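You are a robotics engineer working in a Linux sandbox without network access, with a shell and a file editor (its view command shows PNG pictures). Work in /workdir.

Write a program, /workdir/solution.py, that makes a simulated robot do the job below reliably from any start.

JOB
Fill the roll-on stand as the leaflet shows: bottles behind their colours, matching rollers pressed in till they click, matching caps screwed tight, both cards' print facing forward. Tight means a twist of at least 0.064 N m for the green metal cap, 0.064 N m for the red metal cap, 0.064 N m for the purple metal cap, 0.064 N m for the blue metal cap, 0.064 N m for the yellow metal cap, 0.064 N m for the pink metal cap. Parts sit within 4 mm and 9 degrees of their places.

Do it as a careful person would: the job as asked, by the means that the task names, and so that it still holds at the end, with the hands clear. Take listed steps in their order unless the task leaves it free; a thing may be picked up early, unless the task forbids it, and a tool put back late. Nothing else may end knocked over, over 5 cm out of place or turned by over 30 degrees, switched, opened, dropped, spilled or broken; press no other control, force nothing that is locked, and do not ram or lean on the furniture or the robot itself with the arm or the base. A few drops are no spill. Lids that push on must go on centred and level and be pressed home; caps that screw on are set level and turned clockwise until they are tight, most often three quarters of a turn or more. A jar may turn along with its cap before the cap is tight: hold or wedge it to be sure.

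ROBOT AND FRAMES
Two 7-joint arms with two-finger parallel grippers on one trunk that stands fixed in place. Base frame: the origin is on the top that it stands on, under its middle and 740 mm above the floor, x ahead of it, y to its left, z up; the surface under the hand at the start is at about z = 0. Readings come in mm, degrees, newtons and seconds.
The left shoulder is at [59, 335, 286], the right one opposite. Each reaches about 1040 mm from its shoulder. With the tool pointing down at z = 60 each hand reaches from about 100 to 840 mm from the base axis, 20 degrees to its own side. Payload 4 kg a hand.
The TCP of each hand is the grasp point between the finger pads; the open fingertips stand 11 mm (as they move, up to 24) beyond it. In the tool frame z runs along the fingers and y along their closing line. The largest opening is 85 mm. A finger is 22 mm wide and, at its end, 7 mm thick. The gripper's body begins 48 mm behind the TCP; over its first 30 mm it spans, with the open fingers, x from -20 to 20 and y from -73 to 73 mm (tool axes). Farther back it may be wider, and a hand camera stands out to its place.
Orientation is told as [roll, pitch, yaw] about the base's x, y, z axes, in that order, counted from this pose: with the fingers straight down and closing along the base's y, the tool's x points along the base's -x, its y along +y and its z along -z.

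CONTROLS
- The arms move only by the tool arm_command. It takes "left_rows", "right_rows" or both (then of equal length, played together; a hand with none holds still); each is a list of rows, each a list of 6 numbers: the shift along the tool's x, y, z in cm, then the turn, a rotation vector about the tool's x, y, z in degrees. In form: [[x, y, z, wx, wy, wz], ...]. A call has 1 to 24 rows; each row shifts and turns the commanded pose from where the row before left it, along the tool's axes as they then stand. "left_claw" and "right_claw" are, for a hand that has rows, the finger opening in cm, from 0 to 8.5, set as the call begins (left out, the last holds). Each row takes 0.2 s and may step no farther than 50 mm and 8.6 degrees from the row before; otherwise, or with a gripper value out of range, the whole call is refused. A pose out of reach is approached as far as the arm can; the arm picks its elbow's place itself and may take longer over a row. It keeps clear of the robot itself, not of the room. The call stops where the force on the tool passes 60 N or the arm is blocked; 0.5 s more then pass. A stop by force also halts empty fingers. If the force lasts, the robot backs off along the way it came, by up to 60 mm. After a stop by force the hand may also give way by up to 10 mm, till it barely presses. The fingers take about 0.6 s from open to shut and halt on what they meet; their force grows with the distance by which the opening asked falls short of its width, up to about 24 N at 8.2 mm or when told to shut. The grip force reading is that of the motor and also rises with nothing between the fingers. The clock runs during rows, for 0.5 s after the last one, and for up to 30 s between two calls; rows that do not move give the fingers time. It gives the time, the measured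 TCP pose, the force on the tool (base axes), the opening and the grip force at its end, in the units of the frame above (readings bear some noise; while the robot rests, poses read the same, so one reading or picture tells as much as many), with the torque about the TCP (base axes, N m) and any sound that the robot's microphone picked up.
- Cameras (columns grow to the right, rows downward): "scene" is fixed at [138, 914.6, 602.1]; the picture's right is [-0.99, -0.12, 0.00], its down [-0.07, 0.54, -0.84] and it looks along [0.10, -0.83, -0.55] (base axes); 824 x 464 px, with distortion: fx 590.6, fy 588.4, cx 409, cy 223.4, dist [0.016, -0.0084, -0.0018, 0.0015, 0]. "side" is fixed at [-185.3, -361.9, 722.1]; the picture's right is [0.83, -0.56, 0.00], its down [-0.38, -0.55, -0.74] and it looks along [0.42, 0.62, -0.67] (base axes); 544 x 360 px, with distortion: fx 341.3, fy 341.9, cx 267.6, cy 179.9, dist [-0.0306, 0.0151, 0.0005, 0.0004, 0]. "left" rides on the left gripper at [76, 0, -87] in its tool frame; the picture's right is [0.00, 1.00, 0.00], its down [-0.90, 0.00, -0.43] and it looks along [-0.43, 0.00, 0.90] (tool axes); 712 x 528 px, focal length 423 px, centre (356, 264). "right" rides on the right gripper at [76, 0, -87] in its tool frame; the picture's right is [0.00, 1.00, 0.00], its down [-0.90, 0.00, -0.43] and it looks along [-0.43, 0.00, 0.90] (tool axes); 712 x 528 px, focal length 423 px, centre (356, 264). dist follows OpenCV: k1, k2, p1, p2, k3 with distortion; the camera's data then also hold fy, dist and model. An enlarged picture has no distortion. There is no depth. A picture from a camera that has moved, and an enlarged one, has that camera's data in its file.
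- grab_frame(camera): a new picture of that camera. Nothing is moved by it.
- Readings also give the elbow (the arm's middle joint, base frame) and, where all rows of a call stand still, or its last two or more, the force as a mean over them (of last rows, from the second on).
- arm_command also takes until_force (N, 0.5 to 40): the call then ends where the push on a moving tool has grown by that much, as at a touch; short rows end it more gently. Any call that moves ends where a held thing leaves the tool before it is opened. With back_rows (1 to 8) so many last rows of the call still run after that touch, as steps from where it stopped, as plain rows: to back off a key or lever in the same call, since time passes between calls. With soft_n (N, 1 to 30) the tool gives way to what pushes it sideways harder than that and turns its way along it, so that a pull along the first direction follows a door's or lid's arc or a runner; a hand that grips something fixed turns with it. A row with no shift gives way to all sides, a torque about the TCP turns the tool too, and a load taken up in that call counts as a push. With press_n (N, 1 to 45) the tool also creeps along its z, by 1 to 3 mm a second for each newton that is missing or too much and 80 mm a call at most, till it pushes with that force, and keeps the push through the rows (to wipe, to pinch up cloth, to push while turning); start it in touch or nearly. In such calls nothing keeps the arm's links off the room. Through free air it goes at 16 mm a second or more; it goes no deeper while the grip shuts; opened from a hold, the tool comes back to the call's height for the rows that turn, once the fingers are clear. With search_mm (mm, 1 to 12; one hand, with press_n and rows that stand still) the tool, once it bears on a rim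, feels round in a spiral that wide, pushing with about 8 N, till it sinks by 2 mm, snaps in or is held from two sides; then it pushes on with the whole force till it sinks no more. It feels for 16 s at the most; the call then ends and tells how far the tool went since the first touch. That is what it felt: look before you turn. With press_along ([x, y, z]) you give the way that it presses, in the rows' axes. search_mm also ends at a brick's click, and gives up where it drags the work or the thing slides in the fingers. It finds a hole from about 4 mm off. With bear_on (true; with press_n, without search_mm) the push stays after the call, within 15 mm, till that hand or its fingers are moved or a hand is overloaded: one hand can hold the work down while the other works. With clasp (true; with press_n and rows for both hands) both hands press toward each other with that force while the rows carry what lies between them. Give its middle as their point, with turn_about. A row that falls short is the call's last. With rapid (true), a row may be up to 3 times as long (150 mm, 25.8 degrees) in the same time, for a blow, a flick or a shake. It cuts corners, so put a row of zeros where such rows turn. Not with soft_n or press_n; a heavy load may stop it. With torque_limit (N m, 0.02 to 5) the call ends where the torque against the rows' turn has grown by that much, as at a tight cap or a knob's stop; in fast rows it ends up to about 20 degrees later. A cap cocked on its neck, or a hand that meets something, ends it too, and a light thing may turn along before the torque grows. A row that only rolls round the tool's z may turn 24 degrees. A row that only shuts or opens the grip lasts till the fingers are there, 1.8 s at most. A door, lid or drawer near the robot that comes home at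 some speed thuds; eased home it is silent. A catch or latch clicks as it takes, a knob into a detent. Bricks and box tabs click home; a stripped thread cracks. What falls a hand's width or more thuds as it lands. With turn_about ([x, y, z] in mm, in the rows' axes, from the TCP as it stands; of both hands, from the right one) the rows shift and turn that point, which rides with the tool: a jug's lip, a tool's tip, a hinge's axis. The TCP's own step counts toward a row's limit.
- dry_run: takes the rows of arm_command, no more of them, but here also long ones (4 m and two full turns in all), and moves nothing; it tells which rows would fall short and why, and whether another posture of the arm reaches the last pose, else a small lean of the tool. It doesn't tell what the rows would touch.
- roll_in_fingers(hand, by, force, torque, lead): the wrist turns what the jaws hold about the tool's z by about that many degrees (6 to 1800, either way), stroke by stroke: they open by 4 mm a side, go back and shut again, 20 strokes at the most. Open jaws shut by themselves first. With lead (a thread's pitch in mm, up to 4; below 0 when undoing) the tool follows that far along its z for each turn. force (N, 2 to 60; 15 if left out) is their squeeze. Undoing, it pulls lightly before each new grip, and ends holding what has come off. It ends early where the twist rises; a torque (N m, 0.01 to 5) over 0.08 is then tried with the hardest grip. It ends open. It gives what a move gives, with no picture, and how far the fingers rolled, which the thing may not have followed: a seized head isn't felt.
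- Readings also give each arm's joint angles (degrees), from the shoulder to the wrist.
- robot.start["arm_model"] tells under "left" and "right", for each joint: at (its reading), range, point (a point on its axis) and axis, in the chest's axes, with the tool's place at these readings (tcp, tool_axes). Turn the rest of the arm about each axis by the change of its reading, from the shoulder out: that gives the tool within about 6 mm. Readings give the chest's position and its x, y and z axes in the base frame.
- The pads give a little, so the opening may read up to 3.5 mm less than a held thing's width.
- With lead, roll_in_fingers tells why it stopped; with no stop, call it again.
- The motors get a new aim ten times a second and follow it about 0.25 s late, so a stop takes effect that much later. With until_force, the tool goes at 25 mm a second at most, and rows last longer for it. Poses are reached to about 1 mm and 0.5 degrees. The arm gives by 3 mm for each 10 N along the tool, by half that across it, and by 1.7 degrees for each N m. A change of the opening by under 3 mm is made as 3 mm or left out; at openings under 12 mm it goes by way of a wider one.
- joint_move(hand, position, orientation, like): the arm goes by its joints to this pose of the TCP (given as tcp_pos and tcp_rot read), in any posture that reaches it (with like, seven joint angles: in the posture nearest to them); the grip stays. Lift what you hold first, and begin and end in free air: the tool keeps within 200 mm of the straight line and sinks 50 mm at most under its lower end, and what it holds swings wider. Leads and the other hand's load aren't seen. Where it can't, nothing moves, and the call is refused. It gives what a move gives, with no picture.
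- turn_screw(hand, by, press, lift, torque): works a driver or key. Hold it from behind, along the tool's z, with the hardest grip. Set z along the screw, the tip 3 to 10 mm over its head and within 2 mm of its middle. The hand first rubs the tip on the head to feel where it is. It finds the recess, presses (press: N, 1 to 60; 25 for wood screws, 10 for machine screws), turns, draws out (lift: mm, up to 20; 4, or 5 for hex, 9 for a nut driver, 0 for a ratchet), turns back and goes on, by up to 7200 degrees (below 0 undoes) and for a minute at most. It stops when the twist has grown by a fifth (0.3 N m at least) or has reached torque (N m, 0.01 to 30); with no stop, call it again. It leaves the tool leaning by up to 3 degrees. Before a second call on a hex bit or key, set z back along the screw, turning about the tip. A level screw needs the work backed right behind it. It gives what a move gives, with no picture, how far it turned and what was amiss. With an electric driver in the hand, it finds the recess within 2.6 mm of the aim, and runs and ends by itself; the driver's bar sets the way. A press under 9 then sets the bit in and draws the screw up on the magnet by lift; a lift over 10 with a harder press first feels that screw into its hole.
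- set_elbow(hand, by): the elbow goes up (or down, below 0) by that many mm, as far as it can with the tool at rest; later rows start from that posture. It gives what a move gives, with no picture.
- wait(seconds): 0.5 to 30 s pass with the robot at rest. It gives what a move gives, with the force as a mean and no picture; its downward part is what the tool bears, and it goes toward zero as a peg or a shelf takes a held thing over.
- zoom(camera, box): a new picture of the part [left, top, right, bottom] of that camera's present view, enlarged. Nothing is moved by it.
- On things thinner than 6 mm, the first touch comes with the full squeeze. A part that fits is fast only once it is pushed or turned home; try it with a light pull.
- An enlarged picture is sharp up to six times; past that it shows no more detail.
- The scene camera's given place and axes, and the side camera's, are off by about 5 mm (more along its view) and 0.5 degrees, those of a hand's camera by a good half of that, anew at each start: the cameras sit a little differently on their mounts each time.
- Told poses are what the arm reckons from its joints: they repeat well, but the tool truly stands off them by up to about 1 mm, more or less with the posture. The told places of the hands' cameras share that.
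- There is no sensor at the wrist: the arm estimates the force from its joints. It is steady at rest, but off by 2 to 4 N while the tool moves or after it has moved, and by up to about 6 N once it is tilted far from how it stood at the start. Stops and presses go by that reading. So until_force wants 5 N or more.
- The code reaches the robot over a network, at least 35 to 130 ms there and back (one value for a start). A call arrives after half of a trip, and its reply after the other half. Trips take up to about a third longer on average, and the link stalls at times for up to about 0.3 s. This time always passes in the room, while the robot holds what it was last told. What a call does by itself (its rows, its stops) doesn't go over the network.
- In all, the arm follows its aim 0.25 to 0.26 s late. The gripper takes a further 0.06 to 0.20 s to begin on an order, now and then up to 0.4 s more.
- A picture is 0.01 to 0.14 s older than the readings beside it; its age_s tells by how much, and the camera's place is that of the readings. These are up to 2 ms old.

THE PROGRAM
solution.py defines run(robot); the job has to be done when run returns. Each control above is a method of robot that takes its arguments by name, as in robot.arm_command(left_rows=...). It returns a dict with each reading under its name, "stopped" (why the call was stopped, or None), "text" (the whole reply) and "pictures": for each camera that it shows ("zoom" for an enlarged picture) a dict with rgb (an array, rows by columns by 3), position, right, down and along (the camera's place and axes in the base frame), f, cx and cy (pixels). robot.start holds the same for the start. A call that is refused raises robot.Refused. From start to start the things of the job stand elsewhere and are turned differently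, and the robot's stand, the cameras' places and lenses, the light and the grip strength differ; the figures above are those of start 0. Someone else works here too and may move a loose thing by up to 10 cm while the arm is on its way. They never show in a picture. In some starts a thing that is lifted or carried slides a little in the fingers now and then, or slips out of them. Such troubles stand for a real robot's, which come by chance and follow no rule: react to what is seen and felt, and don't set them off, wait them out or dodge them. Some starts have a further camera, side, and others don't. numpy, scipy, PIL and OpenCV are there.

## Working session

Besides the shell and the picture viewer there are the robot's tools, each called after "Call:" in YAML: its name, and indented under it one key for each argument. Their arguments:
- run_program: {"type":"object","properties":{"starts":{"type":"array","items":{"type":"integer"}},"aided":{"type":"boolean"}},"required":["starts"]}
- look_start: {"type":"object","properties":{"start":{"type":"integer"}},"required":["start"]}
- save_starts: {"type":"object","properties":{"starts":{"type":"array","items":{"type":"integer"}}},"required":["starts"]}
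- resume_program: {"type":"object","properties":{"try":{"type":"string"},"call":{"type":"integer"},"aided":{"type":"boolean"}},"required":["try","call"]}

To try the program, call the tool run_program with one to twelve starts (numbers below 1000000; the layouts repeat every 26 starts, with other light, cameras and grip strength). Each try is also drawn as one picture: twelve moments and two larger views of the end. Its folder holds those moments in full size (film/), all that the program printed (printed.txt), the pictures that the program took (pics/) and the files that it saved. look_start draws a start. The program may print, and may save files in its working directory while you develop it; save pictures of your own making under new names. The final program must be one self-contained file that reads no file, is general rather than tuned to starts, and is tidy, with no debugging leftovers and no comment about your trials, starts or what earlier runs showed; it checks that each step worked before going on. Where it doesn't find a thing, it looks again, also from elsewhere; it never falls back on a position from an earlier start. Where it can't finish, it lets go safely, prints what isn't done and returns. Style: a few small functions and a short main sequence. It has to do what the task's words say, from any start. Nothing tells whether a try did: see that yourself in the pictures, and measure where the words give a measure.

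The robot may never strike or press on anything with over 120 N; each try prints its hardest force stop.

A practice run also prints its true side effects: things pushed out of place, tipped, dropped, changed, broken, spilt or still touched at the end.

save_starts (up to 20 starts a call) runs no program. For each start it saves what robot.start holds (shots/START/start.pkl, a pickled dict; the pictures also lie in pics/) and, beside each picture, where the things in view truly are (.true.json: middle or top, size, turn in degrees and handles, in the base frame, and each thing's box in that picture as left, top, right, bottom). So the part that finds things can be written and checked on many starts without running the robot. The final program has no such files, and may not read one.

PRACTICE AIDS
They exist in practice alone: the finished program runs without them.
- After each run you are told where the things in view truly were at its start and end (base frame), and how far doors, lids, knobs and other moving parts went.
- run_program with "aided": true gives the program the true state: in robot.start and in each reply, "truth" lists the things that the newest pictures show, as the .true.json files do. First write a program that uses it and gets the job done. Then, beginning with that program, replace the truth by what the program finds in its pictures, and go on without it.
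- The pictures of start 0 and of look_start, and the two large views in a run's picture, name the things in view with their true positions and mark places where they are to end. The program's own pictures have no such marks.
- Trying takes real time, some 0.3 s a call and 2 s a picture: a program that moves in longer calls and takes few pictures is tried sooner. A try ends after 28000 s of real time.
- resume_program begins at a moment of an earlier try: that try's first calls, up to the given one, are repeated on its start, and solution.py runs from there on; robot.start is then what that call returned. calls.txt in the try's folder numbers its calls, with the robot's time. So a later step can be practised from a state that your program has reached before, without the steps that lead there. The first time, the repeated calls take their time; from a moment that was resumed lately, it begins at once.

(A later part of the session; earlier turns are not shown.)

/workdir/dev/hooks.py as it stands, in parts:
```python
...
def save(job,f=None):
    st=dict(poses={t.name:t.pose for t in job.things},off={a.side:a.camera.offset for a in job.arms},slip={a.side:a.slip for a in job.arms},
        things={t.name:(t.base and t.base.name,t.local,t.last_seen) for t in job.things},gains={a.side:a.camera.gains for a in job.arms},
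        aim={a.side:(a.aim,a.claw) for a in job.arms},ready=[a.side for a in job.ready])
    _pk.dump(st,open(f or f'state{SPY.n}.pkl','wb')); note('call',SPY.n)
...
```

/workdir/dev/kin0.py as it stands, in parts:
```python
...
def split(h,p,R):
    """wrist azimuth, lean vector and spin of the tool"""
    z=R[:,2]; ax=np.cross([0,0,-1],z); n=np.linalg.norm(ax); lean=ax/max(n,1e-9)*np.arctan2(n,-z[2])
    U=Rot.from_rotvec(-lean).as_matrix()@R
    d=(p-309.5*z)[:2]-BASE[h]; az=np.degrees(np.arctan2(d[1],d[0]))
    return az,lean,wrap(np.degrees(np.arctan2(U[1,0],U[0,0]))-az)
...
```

View /tmp/end043.png

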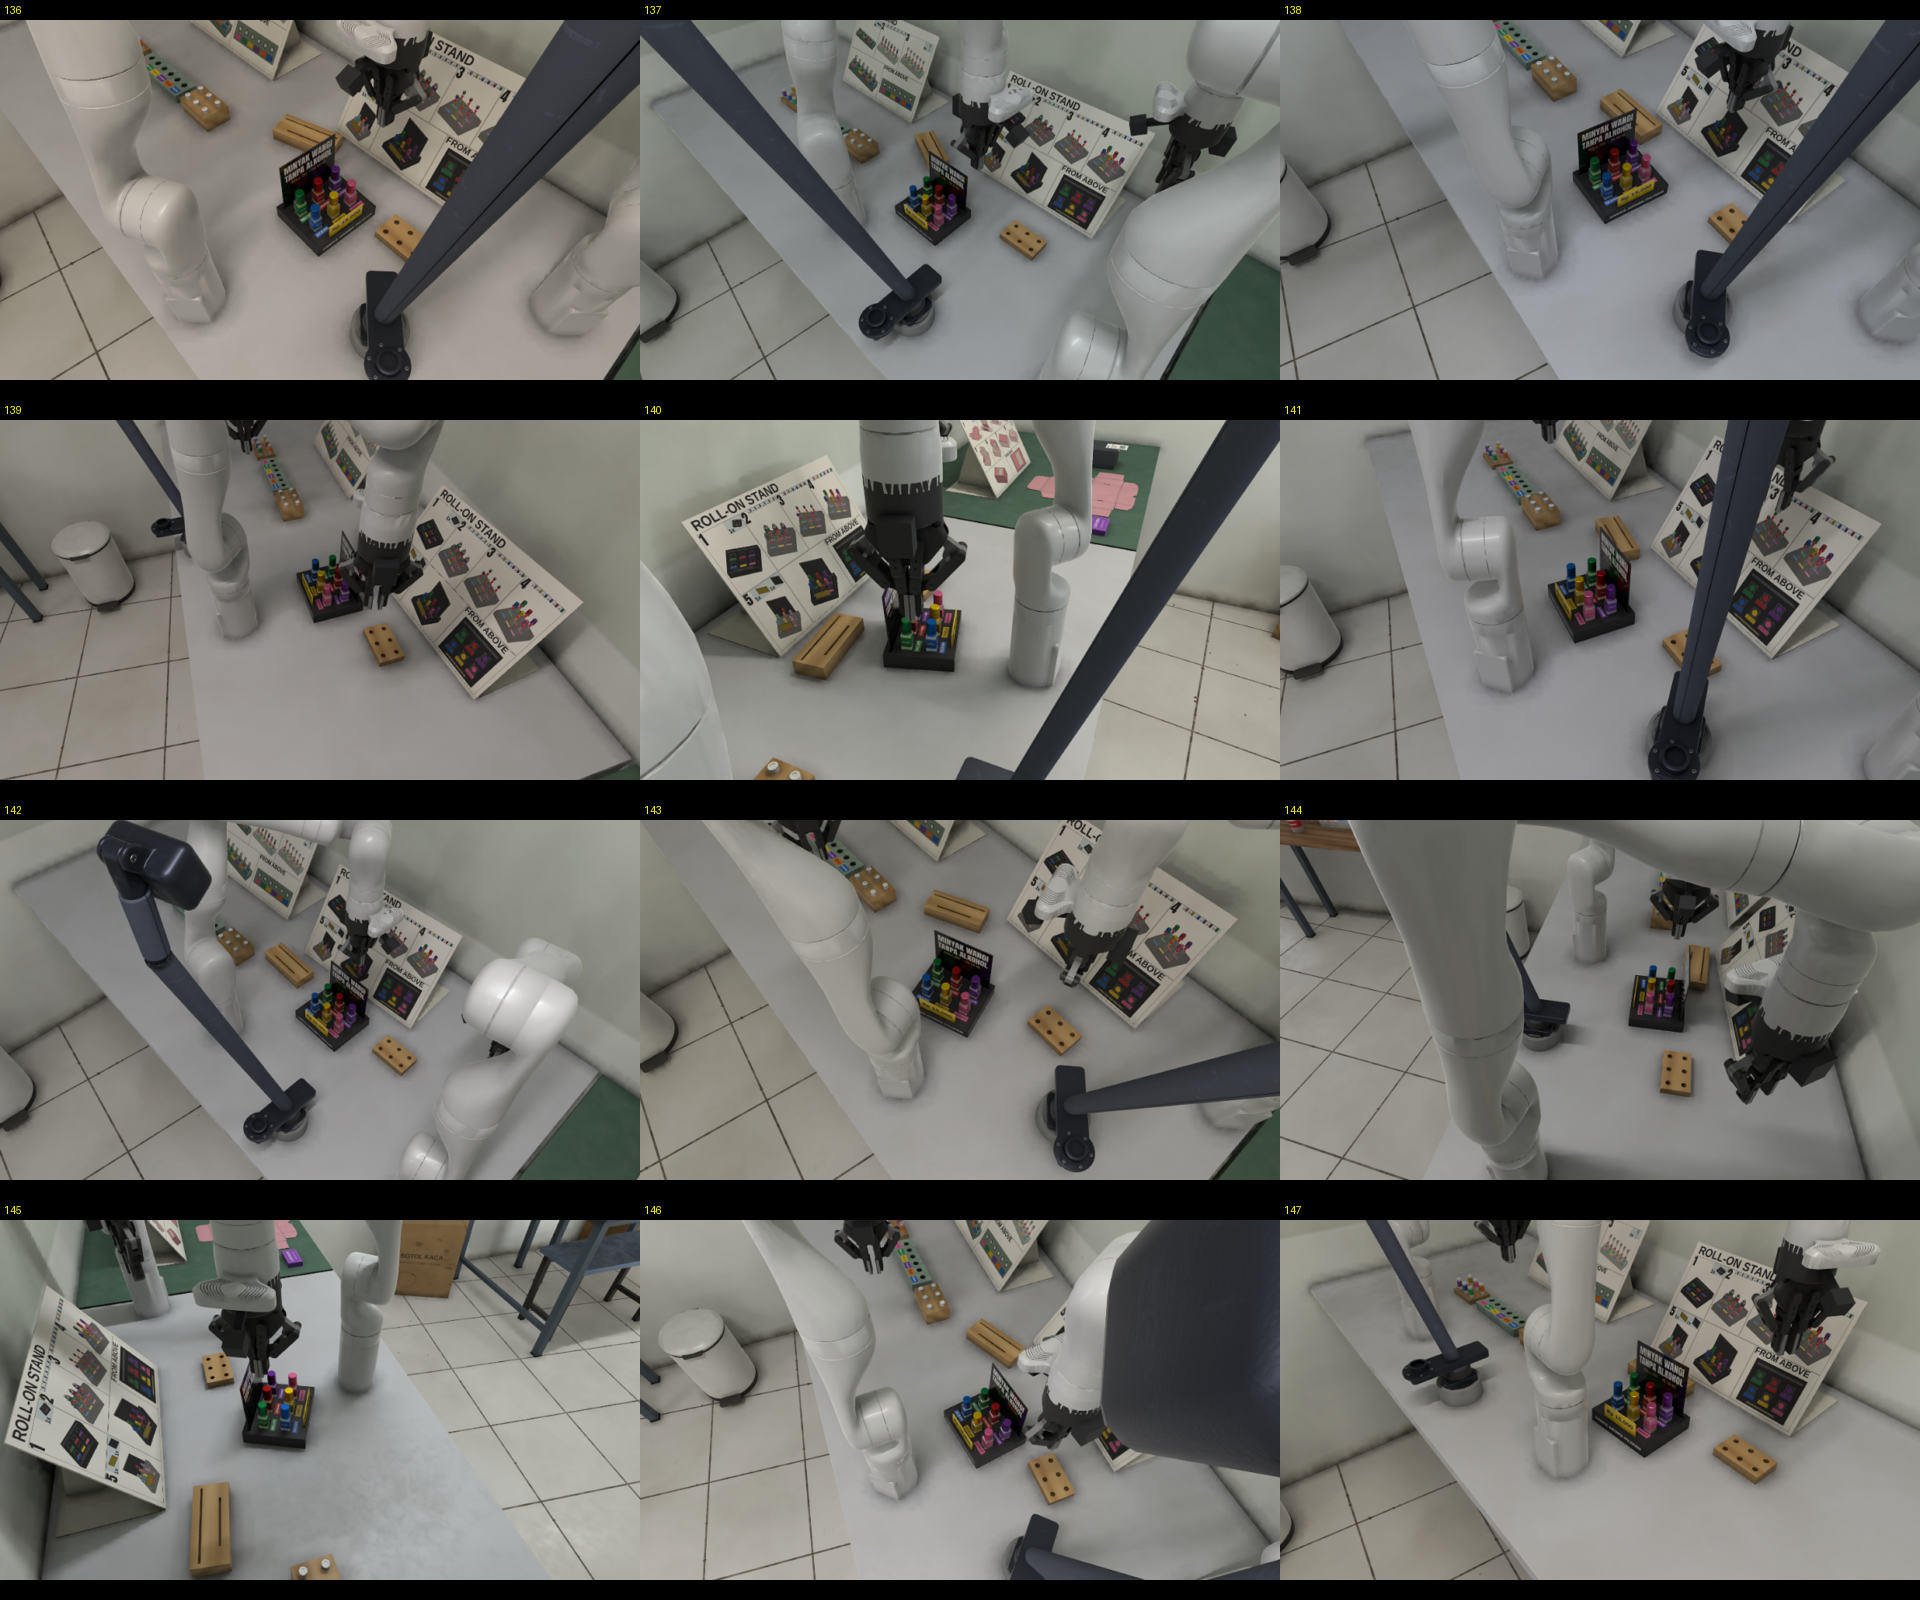

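View /tmp/last043.png

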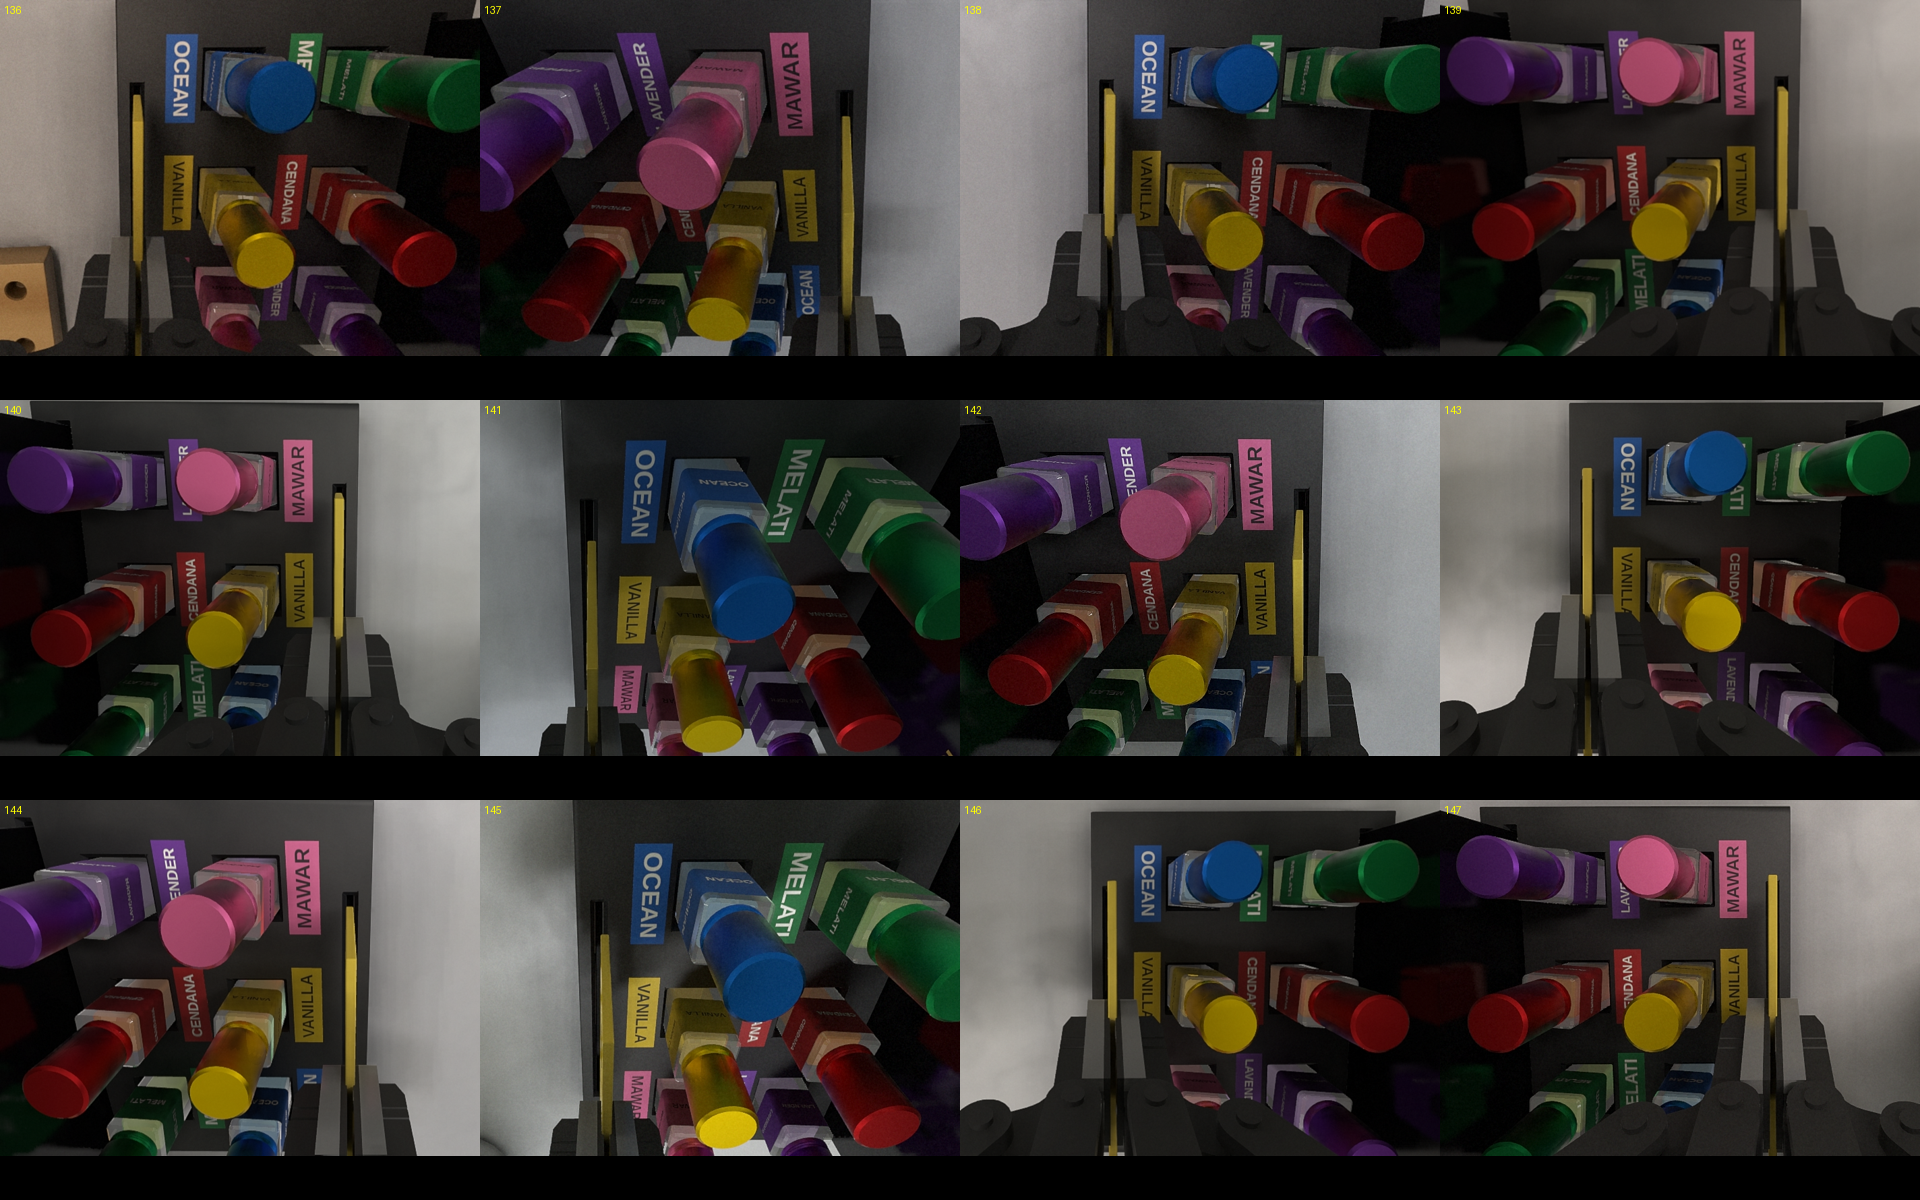

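Call:
run_program:
  starts: [148,149,150,151,152,153,154,155,156,157,158,159]

```text
start 148: the program ran to its end; ended at 1465 s after 1197 calls; force stops 0; side effects: none; picture: runs/044_start148/film.png
truly, at the start (base frame, mm): roll-on stand middle [316.0, 95.0, 16.0], turned -90.0 degrees; green roll-on bottle middle [187.0, 203.0, 34.0], turned 113.0 degrees; red roll-on bottle middle [359.0, 257.0, 34.0], turned -85.0 degrees; purple roll-on bottle middle [321.0, 345.0, 34.0], turned -73.0 degrees; blue roll-on bottle middle [193.0, 356.0, 34.0], turned -65.0 degrees; yellow roll-on bottle middle [297.0, 207.0, 34.0], turned -72.0 degrees; pink roll-on bottle middle [256.0, 335.0, 34.0], turned -122.0 degrees; header card middle [438.0, 306.0, 80.0], turned -91.0 degrees; price card middle [404.0, 306.0, 32.0], turned -91.0 degrees; green roller insert middle [432.0, 176.0, 6.0], turned 75.0 degrees; red roller insert middle [444.0, -120.0, 6.0], turned -80.0 degrees; purple roller insert middle [271.0, -238.0, 6.0], turned 168.0 degrees; blue roller insert middle [100.0, -77.0, 6.0], turned 61.0 degrees; yellow roller insert middle [470.0, -10.0, 6.0], turned 46.0 degrees; pink roller insert middle [417.0, 35.0, 6.0], turned -31.0 degrees; green metal cap middle [127.0, -135.0, 15.0], turned -87.0 degrees
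truly, at the end (base frame, mm): roll-on stand middle [318.0, 101.0, 16.0], turned -92.0 degrees; green roll-on bottle middle [346.0, 148.0, 42.0], turned 173.0 degrees; red roll-on bottle middle [344.0, 100.0, 42.0], turned -96.0 degrees; purple roll-on bottle middle [342.0, 52.0, 42.0], turned 175.0 degrees; blue roll-on bottle middle [298.0, 150.0, 42.0], turned -96.0 degrees; yellow roll-on bottle middle [296.0, 102.0, 42.0], turned -96.0 degrees; pink roll-on bottle middle [294.0, 54.0, 42.0], turned 173.0 degrees; header card middle [372.0, 98.0, 83.0], turned -92.0 degrees; price card middle [258.0, 104.0, 35.0], turned -92.0 degrees; green roller insert middle [346.0, 148.0, 78.0], turned -123.0 degrees; red roller insert middle [344.0, 100.0, 78.0], turned -169.0 degrees; purple roller insert middle [342.0, 52.0, 78.0], turned 157.0 degrees; blue roller insert middle [298.0, 150.0, 78.0], turned 132.0 degrees; yellow roller insert middle [296.0, 102.0, 78.0], turned 85.0 degrees; pink roller insert middle [294.0, 54.0, 78.0], turned 177.0 degrees; green metal cap middle [346.0, 148.0, 80.0], turned -38.0 degrees

start 149: the program ran to its end; ended at 1588 s after 1274 calls; force stops 0; side effects: none; picture: runs/044_start149/film.png
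truly, at the start (base frame, mm): roll-on stand middle [280.0, 141.0, 16.0], turned -152.0 degrees; green roll-on bottle middle [402.0, 86.0, 34.0], turned -164.0 degrees; red roll-on bottle middle [492.0, 233.0, 34.0], turned -61.0 degrees; purple roll-on bottle middle [221.0, 302.0, 34.0], turned -130.0 degrees; blue roll-on bottle middle [381.0, 350.0, 34.0], turned -131.0 degrees; yellow roll-on bottle middle [410.0, 219.0, 34.0], turned -122.0 degrees; pink roll-on bottle middle [328.0, 282.0, 34.0], turned -102.0 degrees; header card middle [531.0, 140.0, 80.0], turned -129.0 degrees; price card middle [505.0, 161.0, 32.0], turned -129.0 degrees; green roller insert middle [441.0, 43.0, 6.0], turned -127.0 degrees; red roller insert middle [329.0, -1.0, 6.0], turned 26.0 degrees; purple roller insert middle [121.0, -207.0, 6.0], turned 105.0 degrees; blue roller insert middle [402.0, 1.0, 6.0], turned 109.0 degrees; yellow roller insert middle [367.0, 20.0, 6.0], turned 37.0 degrees; pink roller insert middle [27.0, 159.0, 6.0], turned -119.0 degrees; green metal cap middle [64.0, -60.0, 15.0], turned -102.0 degrees
truly, at the end (base frame, mm): roll-on stand middle [279.0, 134.0, 16.0], turned -151.0 degrees; green roll-on bottle middle [333.0, 134.0, 42.0], turned -156.0 degrees; red roll-on bottle middle [291.0, 111.0, 42.0], turned -66.0 degrees; purple roll-on bottle middle [249.0, 88.0, 42.0], turned -156.0 degrees; blue roll-on bottle middle [310.0, 176.0, 42.0], turned -156.0 degrees; yellow roll-on bottle middle [268.0, 153.0, 42.0], turned -156.0 degrees; pink roll-on bottle middle [226.0, 130.0, 42.0], turned -66.0 degrees; header card middle [305.0, 85.0, 83.0], turned -151.0 degrees; price card middle [250.0, 187.0, 35.0], turned -151.0 degrees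; green roller insert middle [333.0, 134.0, 78.0], turned -167.0 degrees; red roller insert middle [291.0, 111.0, 78.0], turned -157.0 degrees; purple roller insert middle [249.0, 88.0, 78.0], turned 158.0 degrees; blue roller insert middle [310.0, 176.0, 78.0], turned 103.0 degrees; yellow roller insert middle [268.0, 153.0, 78.0], turned 144.0 degrees; pink roller insert middle [226.0, 130.0, 78.0], turned 147.0 degrees; green metal cap middle [333.0, 134.0, 80.0], turned -125.0 degrees

start 150: the program ran to its end; ended at 1768 s after 1380 calls; force stops 0; side effects: none; picture: runs/044_start150/film.png
truly, at the start (base frame, mm): roll-on stand middle [253.0, 239.0, 16.0], turned -60.0 degrees; green roll-on bottle middle [335.0, 330.0, 34.0], turned -135.0 degrees; red roll-on bottle middle [496.0, 416.0, 34.0], turned -123.0 degrees; purple roll-on bottle middle [465.0, 373.0, 34.0], turned -109.0 degrees; blue roll-on bottle middle [303.0, 480.0, 34.0], turned -112.0 degrees; yellow roll-on bottle middle [320.0, 401.0, 34.0], turned -53.0 degrees; pink roll-on bottle middle [400.0, 258.0, 34.0], turned -107.0 degrees; header card middle [536.0, 277.0, 80.0], turned -162.0 degrees; price card middle [525.0, 309.0, 32.0], turned -162.0 degrees; green roller insert middle [340.0, 23.0, 6.0], turned -93.0 degrees; red roller insert middle [108.0, 191.0, 6.0], turned 50.0 degrees; purple roller insert middle [284.0, 91.0, 6.0], turned -172.0 degrees; blue roller insert middle [-4.0, 175.0, 6.0], turned 117.0 degrees; yellow roller insert middle [254.0, -64.0, 6.0], turned -116.0 degrees; pink roller insert middle [354.0, 72.0, 6.0], turned 108.0 degrees; green metal cap middle [90.0, -23.0, 9.0], turned -45.0 degrees
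truly, at the end (base frame, mm): roll-on stand middle [256.0, 241.0, 16.0], turned -61.0 degrees; green roll-on bottle middle [255.0, 295.0, 42.0], turned -155.0 degrees; red roll-on bottle middle [278.0, 254.0, 42.0], turned -154.0 degrees; purple roll-on bottle middle [302.0, 212.0, 42.0], turned -155.0 degrees; blue roll-on bottle middle [213.0, 272.0, 42.0], turned -65.0 degrees; yellow roll-on bottle middle [237.0, 230.0, 42.0], turned -64.0 degrees; pink roll-on bottle middle [260.0, 188.0, 42.0], turned -65.0 degrees; header card middle [304.0, 268.0, 83.0], turned -61.0 degrees; price card middle [204.0, 211.0, 35.0], turned -60.0 degrees; green roller insert middle [255.0, 295.0, 78.0], turned -151.0 degrees; red roller insert middle [278.0, 254.0, 78.0], turned 118.0 degrees; blue roller insert middle [213.0, 272.0, 78.0], turned -126.0 degrees; yellow roller insert middle [237.0, 230.0, 78.0], turned 117.0 degrees; pink roller insert middle [260.0, 188.0, 78.0], turned -168.0 degrees; green metal cap middle [255.0, 295.0, 80.0], turned -102.0 degrees; red metal cap middle [278.0, 254.0, 80.0], turned -116.0 degrees

start 151: the program ran to its end; ended at 1753 s after 1418 calls; force stops 0; side effects: none; picture: runs/044_start151/film.png
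truly, at the start (base frame, mm): roll-on stand middle [211.0, -487.0, 16.0], turned -97.0 degrees; green roll-on bottle middle [323.0, -412.0, 34.0], turned -53.0 degrees; purple roll-on bottle middle [46.0, -426.0, 34.0], turned -68.0 degrees; blue roll-on bottle middle [9.0, -262.0, 34.0], turned -55.0 degrees; yellow roll-on bottle middle [171.0, -370.0, 34.0], turned -96.0 degrees; pink roll-on bottle middle [194.0, -287.0, 34.0], turned -59.0 degrees; header card middle [327.0, -268.0, 80.0], turned -99.0 degrees; price card middle [293.0, -262.0, 32.0], turned -99.0 degrees; green roller insert middle [371.0, -454.0, 6.0], turned -97.0 degrees; red roller insert middle [108.0, -524.0, 6.0], turned -157.0 degrees; purple roller insert middle [331.0, -537.0, 6.0], turned -72.0 degrees; blue roller insert middle [75.0, -708.0, 6.0], turned -65.0 degrees; yellow roller insert middle [276.0, -810.0, 6.0], turned 112.0 degrees; pink roller insert middle [369.0, -735.0, 6.0], turned -130.0 degrees; green metal cap middle [208.0, -815.0, 9.0], turned 179.0 degrees; red metal cap middle [220.0, -709.0, 15.0], turned -72.0 degrees
truly, at the end (base frame, mm): roll-on stand middle [212.0, -487.0, 16.0], turned -100.0 degrees; green roll-on bottle middle [246.0, -444.0, 42.0], turned -104.0 degrees; red roll-on bottle middle [238.0, -491.0, 42.0], turned 166.0 degrees; purple roll-on bottle middle [230.0, -538.0, 42.0], turned -103.0 degrees; blue roll-on bottle middle [199.0, -436.0, 42.0], turned 76.0 degrees; yellow roll-on bottle middle [190.0, -483.0, 42.0], turned -104.0 degrees; pink roll-on bottle middle [182.0, -530.0, 42.0], turned -104.0 degrees; header card middle [265.0, -497.0, 83.0], turned -100.0 degrees; price card middle [153.0, -476.0, 35.0], turned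 -100.0 degrees; green metal cap middle [246.0, -444.0, 80.0], turned -28.0 degrees; red metal cap middle [238.0, -491.0, 80.0], turned -34.0 degrees; purple metal cap middle [230.0, -538.0, 80.0], turned -100.0 degrees; blue metal cap middle [199.0, -436.0, 80.0], turned -62.0 degrees; yellow metal cap middle [190.0, -483.0, 80.0], turned -117.0 degrees; pink metal cap middle [182.0, -530.0, 80.0], turned -55.0 degrees; stopper block middle [210.0, -100.0, 23.0], turned -90.0 degrees

start 152: the program ran to its end; ended at 1517 s after 1218 calls; force stops 0; side effects: none; picture: runs/044_start152/film.png
truly, at the start (base frame, mm): roll-on stand middle [201.0, 133.0, 16.0], turned 6.0 degrees; green roll-on bottle middle [332.0, 216.0, 34.0], turned -103.0 degrees; red roll-on bottle middle [271.0, 438.0, 34.0], turned -64.0 degrees; purple roll-on bottle middle [316.0, 278.0, 34.0], turned -72.0 degrees; blue roll-on bottle middle [185.0, 352.0, 34.0], turned -98.0 degrees; yellow roll-on bottle middle [201.0, 242.0, 34.0], turned -120.0 degrees; pink roll-on bottle middle [246.0, 366.0, 34.0], turned -122.0 degrees; header card middle [370.0, 389.0, 80.0], turned -105.0 degrees; price card middle [337.0, 398.0, 32.0], turned -105.0 degrees; green roller insert middle [149.0, -30.0, 6.0], turned -25.0 degrees; red roller insert middle [392.0, 213.0, 6.0], turned 160.0 degrees; purple roller insert middle [109.0, -89.0, 6.0], turned 47.0 degrees; blue roller insert middle [404.0, -140.0, 6.0], turned -19.0 degrees; yellow roller insert middle [343.0, 98.0, 6.0], turned -125.0 degrees; pink roller insert middle [381.0, -203.0, 6.0], turned 61.0 degrees; green metal cap middle [104.0, -26.0, 15.0], turned -80.0 degrees
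truly, at the end (base frame, mm): roll-on stand middle [200.0, 136.0, 16.0], turned 4.0 degrees; green roll-on bottle middle [150.0, 159.0, 42.0], turned -90.0 degrees; red roll-on bottle middle [198.0, 162.0, 42.0], turned 179.0 degrees; purple roll-on bottle middle [246.0, 165.0, 42.0], turned -91.0 degrees; blue roll-on bottle middle [153.0, 111.0, 42.0], turned -90.0 degrees; yellow roll-on bottle middle [201.0, 114.0, 42.0], turned -90.0 degrees; pink roll-on bottle middle [249.0, 117.0, 42.0], turned -180.0 degrees; header card middle [196.0, 191.0, 83.0], turned 4.0 degrees; price card middle [204.0, 76.0, 35.0], turned 4.0 degrees; green roller insert middle [150.0, 159.0, 78.0], turned -132.0 degrees; red roller insert middle [198.0, 162.0, 78.0], turned -72.0 degrees; purple roller insert middle [246.0, 165.0, 78.0], turned 162.0 degrees; blue roller insert middle [153.0, 111.0, 78.0], turned -139.0 degrees; yellow roller insert middle [201.0, 114.0, 78.0], turned -132.0 degrees; pink roller insert middle [249.0, 117.0, 78.0], turned -132.0 degrees; green metal cap middle [150.0, 159.0, 80.0], turned -118.0 degrees

start 153: the program ran to its end; ended at 1563 s after 1215 calls; force stops 0; side effects: none; picture: runs/044_start153/film.png
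truly, at the start (base frame, mm): roll-on stand middle [220.0, 131.0, 16.0], turned -92.0 degrees; green roll-on bottle middle [241.0, 256.0, 34.0], turned -98.0 degrees; red roll-on bottle middle [145.0, 385.0, 34.0], turned -88.0 degrees; purple roll-on bottle middle [295.0, 256.0, 34.0], turned -71.0 degrees; blue roll-on bottle middle [186.0, 332.0, 34.0], turned -79.0 degrees; yellow roll-on bottle middle [106.0, 156.0, 34.0], turned -16.0 degrees; pink roll-on bottle middle [246.0, 306.0, 34.0], turned -105.0 degrees; header card middle [404.0, 277.0, 80.0], turned -72.0 degrees; price card middle [372.0, 266.0, 32.0], turned -72.0 degrees; green roller insert middle [326.0, 114.0, 6.0], turned 130.0 degrees; red roller insert middle [407.0, 109.0, 6.0], turned -8.0 degrees; purple roller insert middle [307.0, 5.0, 6.0], turned 95.0 degrees; blue roller insert middle [119.0, -114.0, 6.0], turned 177.0 degrees; yellow roller insert middle [297.0, -240.0, 6.0], turned 43.0 degrees; pink roller insert middle [139.0, -219.0, 6.0], turned -152.0 degrees; green metal cap middle [192.0, -145.0, 15.0], turned -57.0 degrees
truly, at the end (base frame, mm): roll-on stand middle [222.0, 137.0, 16.0], turned -93.0 degrees; green roll-on bottle middle [251.0, 184.0, 42.0], turned -97.0 degrees; red roll-on bottle middle [248.0, 136.0, 42.0], turned -97.0 degrees; purple roll-on bottle middle [246.0, 88.0, 42.0], turned -97.0 degrees; blue roll-on bottle middle [203.0, 186.0, 42.0], turned -98.0 degrees; yellow roll-on bottle middle [200.0, 138.0, 42.0], turned -7.0 degrees; pink roll-on bottle middle [198.0, 90.0, 42.0], turned -98.0 degrees; header card middle [277.0, 135.0, 83.0], turned -93.0 degrees; price card middle [162.0, 140.0, 35.0], turned -93.0 degrees; green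 roller insert middle [251.0, 184.0, 78.0], turned -94.0 degrees; red roller insert middle [248.0, 136.0, 78.0], turned -108.0 degrees; purple roller insert middle [246.0, 88.0, 78.0], turned -170.0 degrees; blue roller insert middle [203.0, 186.0, 78.0], turned -141.0 degrees; yellow roller insert middle [200.0, 138.0, 78.0], turned 158.0 degrees; pink roller insert middle [198.0, 90.0, 78.0], turned 157.0 degrees; green metal cap middle [251.0, 184.0, 80.0], turned -26.0 degrees

start 154: the program ran to its end; ended at 1770 s after 1395 calls; force stops 0; side effects: none; picture: runs/044_start154/film.png
truly, at the start (base frame, mm): roll-on stand middle [275.0, 152.0, 16.0], turned -92.0 degrees; green roll-on bottle middle [118.0, 184.0, 34.0], turned -52.0 degrees; red roll-on bottle middle [276.0, 428.0, 34.0], turned -127.0 degrees; purple roll-on bottle middle [116.0, 246.0, 34.0], turned 78.0 degrees; blue roll-on bottle middle [161.0, 422.0, 34.0], turned 114.0 degrees; yellow roll-on bottle middle [268.0, 287.0, 34.0], turned -76.0 degrees; pink roll-on bottle middle [215.0, 362.0, 34.0], turned -62.0 degrees; header card middle [441.0, 237.0, 80.0], turned -90.0 degrees; price card middle [407.0, 237.0, 32.0], turned -90.0 degrees; green roller insert middle [125.0, -13.0, 6.0], turned 132.0 degrees; red roller insert middle [317.0, -151.0, 6.0], turned 105.0 degrees; purple roller insert middle [279.0, -131.0, 6.0], turned -161.0 degrees; blue roller insert middle [332.0, 34.0, 6.0], turned -31.0 degrees; yellow roller insert middle [437.0, 33.0, 6.0], turned 103.0 degrees; pink roller insert middle [145.0, -80.0, 6.0], turned -164.0 degrees; green metal cap middle [179.0, -148.0, 15.0], turned -126.0 degrees
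truly, at the end (base frame, mm): roll-on stand middle [276.0, 151.0, 16.0], turned -93.0 degrees; green roll-on bottle middle [305.0, 198.0, 42.0], turned -98.0 degrees; red roll-on bottle middle [302.0, 150.0, 42.0], turned 172.0 degrees; purple roll-on bottle middle [300.0, 102.0, 42.0], turned 83.0 degrees; blue roll-on bottle middle [257.0, 200.0, 42.0], turned 82.0 degrees; yellow roll-on bottle middle [254.0, 152.0, 42.0], turned -97.0 degrees; pink roll-on bottle middle [252.0, 105.0, 42.0], turned -97.0 degrees; header card middle [332.0, 148.0, 83.0], turned -93.0 degrees; price card middle [216.0, 155.0, 35.0], turned -93.0 degrees; green roller insert middle [305.0, 198.0, 78.0], turned 127.0 degrees; red roller insert middle [302.0, 150.0, 78.0], turned -143.0 degrees; purple roller insert middle [300.0, 102.0, 78.0], turned -156.0 degrees; blue roller insert middle [257.0, 200.0, 78.0], turned 126.0 degrees; yellow roller insert middle [254.0, 152.0, 78.0], turned 92.0 degrees; pink roller insert middle [252.0, 105.0, 78.0], turned 156.0 degrees; green metal cap middle [305.0, 198.0, 80.0], turned -126.0 degrees

start 155: the program ran to its end; ended at 1559 s after 1225 calls; force stops 0; side effects: none; picture: runs/044_start155/film.png
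truly, at the start (base frame, mm): roll-on stand middle [252.0, 186.0, 16.0], turned -102.0 degrees; green roll-on bottle middle [423.0, 244.0, 34.0], turned 152.0 degrees; red roll-on bottle middle [282.0, 439.0, 34.0], turned -116.0 degrees; purple roll-on bottle middle [126.0, 278.0, 34.0], turned -110.0 degrees; blue roll-on bottle middle [200.0, 351.0, 34.0], turned 29.0 degrees; yellow roll-on bottle middle [243.0, 319.0, 34.0], turned -72.0 degrees; pink roll-on bottle middle [352.0, 327.0, 34.0], turned -87.0 degrees; header card middle [440.0, 396.0, 80.0], turned -86.0 degrees; price card middle [406.0, 394.0, 32.0], turned -86.0 degrees; green roller insert middle [451.0, 47.0, 6.0], turned 124.0 degrees; red roller insert middle [234.0, -109.0, 6.0], turned 119.0 degrees; purple roller insert middle [137.0, 35.0, 6.0], turned 116.0 degrees; blue roller insert middle [449.0, 125.0, 6.0], turned -94.0 degrees; yellow roller insert middle [317.0, -173.0, 6.0], turned -115.0 degrees; pink roller insert middle [93.0, 31.0, 6.0], turned -137.0 degrees; green metal cap middle [171.0, -29.0, 9.0], turned -171.0 degrees
truly, at the end (base frame, mm): roll-on stand middle [255.0, 185.0, 16.0], turned -102.0 degrees; green roll-on bottle middle [290.0, 227.0, 42.0], turned -105.0 degrees; red roll-on bottle middle [280.0, 180.0, 42.0], turned -106.0 degrees; purple roll-on bottle middle [270.0, 133.0, 42.0], turned -106.0 degrees; blue roll-on bottle middle [243.0, 237.0, 42.0], turned -17.0 degrees; yellow roll-on bottle middle [233.0, 190.0, 42.0], turned -107.0 degrees; pink roll-on bottle middle [223.0, 143.0, 42.0], turned -106.0 degrees; header card middle [310.0, 174.0, 83.0], turned -102.0 degrees; price card middle [197.0, 198.0, 35.0], turned -102.0 degrees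; green roller insert middle [290.0, 227.0, 78.0], turned -132.0 degrees; red roller insert middle [280.0, 180.0, 78.0], turned -149.0 degrees; blue roller insert middle [243.0, 237.0, 78.0], turned 119.0 degrees; yellow roller insert middle [233.0, 190.0, 78.0], turned 150.0 degrees; green metal cap middle [290.0, 227.0, 80.0], turned -37.0 degrees; red metal cap middle [280.0, 180.0, 80.0], turned -35.0 degrees; purple metal cap middle [270.0, 133.0, 80.0], turned -104.0 degrees

start 156: the program ran to its end; ended at 1581 s after 1294 calls; force stops 0; side effects: none; picture: runs/044_start156/film.png
truly, at the start (base frame, mm): roll-on stand middle [299.0, 186.0, 16.0], turned -85.0 degrees; green roll-on bottle middle [444.0, 232.0, 34.0], turned -99.0 degrees; red roll-on bottle middle [182.0, 394.0, 34.0], turned -90.0 degrees; purple roll-on bottle middle [240.0, 381.0, 34.0], turned -67.0 degrees; blue roll-on bottle middle [202.0, 451.0, 34.0], turned -83.0 degrees; yellow roll-on bottle middle [129.0, 276.0, 34.0], turned -122.0 degrees; pink roll-on bottle middle [271.0, 429.0, 34.0], turned -86.0 degrees; header card middle [414.0, 400.0, 80.0], turned -95.0 degrees; price card middle [380.0, 403.0, 32.0], turned -95.0 degrees; green roller insert middle [329.0, 337.0, 6.0], turned -130.0 degrees; red roller insert middle [399.0, -119.0, 6.0], turned -135.0 degrees; purple roller insert middle [176.0, 186.0, 6.0], turned 22.0 degrees; blue roller insert middle [196.0, 259.0, 6.0], turned 119.0 degrees; yellow roller insert middle [170.0, -166.0, 6.0], turned 79.0 degrees; green metal cap middle [167.0, -15.0, 15.0], turned -94.0 degrees; red metal cap middle [308.0, -6.0, 9.0], turned -175.0 degrees
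truly, at the end (base frame, mm): roll-on stand middle [303.0, 188.0, 16.0], turned -86.0 degrees; green roll-on bottle middle [326.0, 237.0, 42.0], turned -90.0 degrees; red roll-on bottle middle [329.0, 189.0, 42.0], turned -90.0 degrees; purple roll-on bottle middle [332.0, 141.0, 42.0], turned -91.0 degrees; blue roll-on bottle middle [278.0, 234.0, 42.0], turned -91.0 degrees; yellow roll-on bottle middle [281.0, 186.0, 42.0], turned -90.0 degrees; pink roll-on bottle middle [284.0, 138.0, 42.0], turned -180.0 degrees; header card middle [358.0, 190.0, 83.0], turned -86.0 degrees; price card middle [244.0, 183.0, 35.0], turned -86.0 degrees; green roller insert middle [326.0, 237.0, 78.0], turned -167.0 degrees; red roller insert middle [329.0, 189.0, 78.0], turned -139.0 degrees; purple roller insert middle [332.0, 141.0, 78.0], turned -137.0 degrees; blue roller insert middle [278.0, 234.0, 78.0], turned 87.0 degrees; yellow roller insert middle [281.0, 186.0, 78.0], turned 133.0 degrees; green metal cap middle [326.0, 237.0, 80.0], turned -96.0 degrees; red metal cap middle [329.0, 189.0, 80.0], turned -27.0 degrees

start 157: the program ran to its end; ended at 1890 s after 1453 calls; force stops 0; side effects: none; picture: runs/044_start157/film.png
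truly, at the start (base frame, mm): roll-on stand middle [237.0, 235.0, 16.0], turned -130.0 degrees; green roll-on bottle middle [308.0, 358.0, 34.0], turned -132.0 degrees; red roll-on bottle middle [396.0, 294.0, 34.0], turned -151.0 degrees; purple roll-on bottle middle [323.0, 404.0, 34.0], turned -106.0 degrees; blue roll-on bottle middle [366.0, 480.0, 34.0], turned -97.0 degrees; yellow roll-on bottle middle [193.0, 337.0, 34.0], turned -117.0 degrees; pink roll-on bottle middle [360.0, 381.0, 34.0], turned -148.0 degrees; header card middle [465.0, 220.0, 80.0], turned -124.0 degrees; price card middle [437.0, 239.0, 32.0], turned -124.0 degrees; green roller insert middle [11.0, 212.0, 6.0], turned 83.0 degrees; red roller insert middle [268.0, -50.0, 6.0], turned 117.0 degrees; purple roller insert middle [312.0, 94.0, 6.0], turned -104.0 degrees; blue roller insert middle [69.0, 232.0, 6.0], turned 17.0 degrees; yellow roller insert middle [113.0, 263.0, 6.0], turned -165.0 degrees; pink roller insert middle [203.0, -73.0, 6.0], turned -112.0 degrees; green metal cap middle [22.0, 79.0, 9.0], turned -72.0 degrees
truly, at the end (base frame, mm): roll-on stand middle [239.0, 238.0, 16.0], turned -132.0 degrees; green roll-on bottle middle [291.0, 256.0, 42.0], turned -135.0 degrees; red roll-on bottle middle [259.0, 220.0, 42.0], turned 134.0 degrees; purple roll-on bottle middle [227.0, 184.0, 42.0], turned -45.0 degrees; blue roll-on bottle middle [255.0, 288.0, 42.0], turned -46.0 degrees; yellow roll-on bottle middle [223.0, 252.0, 42.0], turned -136.0 degrees; pink roll-on bottle middle [191.0, 216.0, 42.0], turned -136.0 degrees; header card middle [279.0, 202.0, 83.0], turned -132.0 degrees; price card middle [194.0, 277.0, 35.0], turned -132.0 degrees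; red roller insert middle [259.0, 220.0, 78.0], turned 91.0 degrees; purple roller insert middle [227.0, 184.0, 78.0], turned -172.0 degrees; yellow roller insert middle [223.0, 252.0, 78.0], turned -108.0 degrees; pink roller insert middle [191.0, 216.0, 78.0], turned 148.0 degrees; green metal cap middle [291.0, 256.0, 80.0], turned -78.0 degrees; red metal cap middle [259.0, 220.0, 80.0], turned -129.0 degrees; purple metal cap middle [227.0, 184.0, 80.0], turned -106.0 degrees

start 158: the program ran to its end; ended at 1721 s after 1424 calls; force stops 0; side effects: none; picture: runs/044_start158/film.png
truly, at the start (base frame, mm): roll-on stand middle [236.0, 235.0, 16.0], turned 143.0 degrees; green roll-on bottle middle [388.0, 256.0, 34.0], turned -113.0 degrees; red roll-on bottle middle [467.0, 392.0, 34.0], turned 15.0 degrees; purple roll-on bottle middle [268.0, 384.0, 34.0], turned -130.0 degrees; blue roll-on bottle middle [359.0, 511.0, 34.0], turned -128.0 degrees; yellow roll-on bottle middle [350.0, 304.0, 34.0], turned -70.0 degrees; pink roll-on bottle middle [333.0, 398.0, 34.0], turned -158.0 degrees; header card middle [533.0, 294.0, 80.0], turned -110.0 degrees; price card middle [501.0, 306.0, 32.0], turned -110.0 degrees; green roller insert middle [278.0, -30.0, 6.0], turned 174.0 degrees; red roller insert middle [336.0, 89.0, 6.0], turned 140.0 degrees; purple roller insert middle [288.0, 120.0, 6.0], turned -138.0 degrees; blue roller insert middle [382.0, 60.0, 6.0], turned 148.0 degrees; yellow roller insert middle [6.0, 98.0, 6.0], turned 97.0 degrees; pink roller insert middle [384.0, 143.0, 6.0], turned -156.0 degrees; green metal cap middle [114.0, -40.0, 15.0], turned -103.0 degrees
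truly, at the end (base frame, mm): roll-on stand middle [232.0, 223.0, 16.0], turned 142.0 degrees; green roll-on bottle middle [254.0, 173.0, 42.0], turned -131.0 degrees; red roll-on bottle middle [216.0, 203.0, 42.0], turned -133.0 degrees; purple roll-on bottle middle [178.0, 233.0, 42.0], turned -132.0 degrees; blue roll-on bottle middle [284.0, 211.0, 42.0], turned -133.0 degrees; yellow roll-on bottle middle [246.0, 241.0, 42.0], turned -42.0 degrees; pink roll-on bottle middle [208.0, 270.0, 42.0], turned -133.0 degrees; header card middle [197.0, 180.0, 83.0], turned 142.0 degrees; price card middle [269.0, 270.0, 35.0], turned 142.0 degrees; green roller insert middle [254.0, 173.0, 78.0], turned -160.0 degrees; red roller insert middle [216.0, 203.0, 78.0], turned 156.0 degrees; purple roller insert middle [178.0, 233.0, 78.0], turned 122.0 degrees; blue roller insert middle [284.0, 211.0, 78.0], turned -114.0 degrees; yellow roller insert middle [246.0, 241.0, 78.0], turned 91.0 degrees; pink roller insert middle [208.0, 270.0, 78.0], turned -53.0 degrees; green metal cap middle [254.0, 173.0, 80.0], turned -92.0 degrees

start 159: the program ran to its end; ended at 1607 s after 1219 calls; force stops 0; side effects: none; picture: runs/044_start159/film.png
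truly, at the start (base frame, mm): roll-on stand middle [255.0, 142.0, 16.0], turned -89.0 degrees; green roll-on bottle middle [251.0, 303.0, 34.0], turned 19.0 degrees; red roll-on bottle middle [151.0, 296.0, 34.0], turned -112.0 degrees; purple roll-on bottle middle [149.0, 356.0, 34.0], turned 106.0 degrees; blue roll-on bottle middle [208.0, 416.0, 34.0], turned -83.0 degrees; yellow roll-on bottle middle [217.0, 342.0, 34.0], turned -79.0 degrees; pink roll-on bottle middle [189.0, 284.0, 34.0], turned -87.0 degrees; header card middle [362.0, 366.0, 80.0], turned -105.0 degrees; price card middle [329.0, 374.0, 32.0], turned -105.0 degrees; green roller insert middle [360.0, 210.0, 6.0], turned -7.0 degrees; red roller insert middle [386.0, 91.0, 6.0], turned 123.0 degrees; purple roller insert middle [136.0, -136.0, 6.0], turned -147.0 degrees; blue roller insert middle [219.0, -181.0, 6.0], turned 72.0 degrees; yellow roller insert middle [432.0, 68.0, 6.0], turned -124.0 degrees; pink roller insert middle [458.0, -141.0, 6.0], turned -105.0 degrees; green metal cap middle [208.0, -103.0, 9.0], turned 5.0 degrees
truly, at the end (base frame, mm): roll-on stand middle [257.0, 142.0, 16.0], turned -90.0 degrees; green roll-on bottle middle [283.0, 190.0, 42.0], turned -4.0 degrees; red roll-on bottle middle [283.0, 142.0, 42.0], turned -95.0 degrees; purple roll-on bottle middle [283.0, 94.0, 42.0], turned 86.0 degrees; blue roll-on bottle middle [235.0, 190.0, 42.0], turned -95.0 degrees; yellow roll-on bottle middle [235.0, 142.0, 42.0], turned 176.0 degrees; pink roll-on bottle middle [235.0, 94.0, 42.0], turned -94.0 degrees; header card middle [312.0, 141.0, 83.0], turned -90.0 degrees; price card middle [197.0, 142.0, 35.0], turned -90.0 degrees; green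 roller insert middle [283.0, 190.0, 78.0], turned -111.0 degrees; red roller insert middle [283.0, 142.0, 78.0], turned -142.0 degrees; purple roller insert middle [283.0, 94.0, 78.0], turned -170.0 degrees; blue roller insert middle [235.0, 190.0, 78.0], turned 158.0 degrees; yellow roller insert middle [235.0, 142.0, 78.0], turned -133.0 degrees; pink roller insert middle [235.0, 94.0, 78.0], turned -171.0 degrees; green metal cap middle [283.0, 190.0, 80.0], turned -35.0 degrees
```

```bash
cd /workdir; md5sum solution.py; wc -c runs/044_start*/printed.txt; cat runs/044_start*/printed.txt; python3 -c "
from PIL import Image, ImageDraw
import glob
ds=sorted(glob.glob('runs/044_start*'))
W=Image.new('RGB',(4*480,3*360))
for i,d in enumerate(ds):
    f=sorted(glob.glob(d+'/pics/*_zoom.png'),key=lambda p:int(p.split('/')[-1].split('_')[0]))[-1]
    im=Image.open(f).convert('RGB'); im.thumbnail((480,360))
    ImageDraw.Draw(im).text((4,4),d[-3:],fill='yellow')
    W.paste(im,((i%4)*480,(i//4)*360))
W.save('/tmp/last044.png')
W=Image.new('RGB',(3*640,4*400))
for i,d in enumerate(ds):
    im=Image.open(sorted(glob.glob(d+'/film/*.png'))[-1]).convert('RGB')
    ImageDraw.Draw(im).text((4,4),d[-3:],fill='yellow')
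    W.paste(im,((i%3)*640,(i//3)*400))
W.save('/tmp/end044.png')
"; grep -h -i -c "stop\|thud\|left the tool" runs/044_start*/calls.txt; head -3 runs/044_start148/calls.txt
```

```text
f76b80a9d72c4e3dc89466a537c0a3dd  solution.py
0 runs/044_start148/printed.txt
0 runs/044_start149/printed.txt
0 runs/044_start150/printed.txt
0 runs/044_start151/printed.txt
0 runs/044_start152/printed.txt
0 runs/044_start153/printed.txt
0 runs/044_start154/printed.txt
0 runs/044_start155/printed.txt
0 runs/044_start156/printed.txt
0 runs/044_start157/printed.txt
0 runs/044_start158/printed.txt
0 runs/044_start159/printed.txt
0 total
0
0
0
0
0
0
0
0
0
0
0
0
1 1.7 s arm_command
2 2.5 s joint_move
3 3.3 s set_elbow
```

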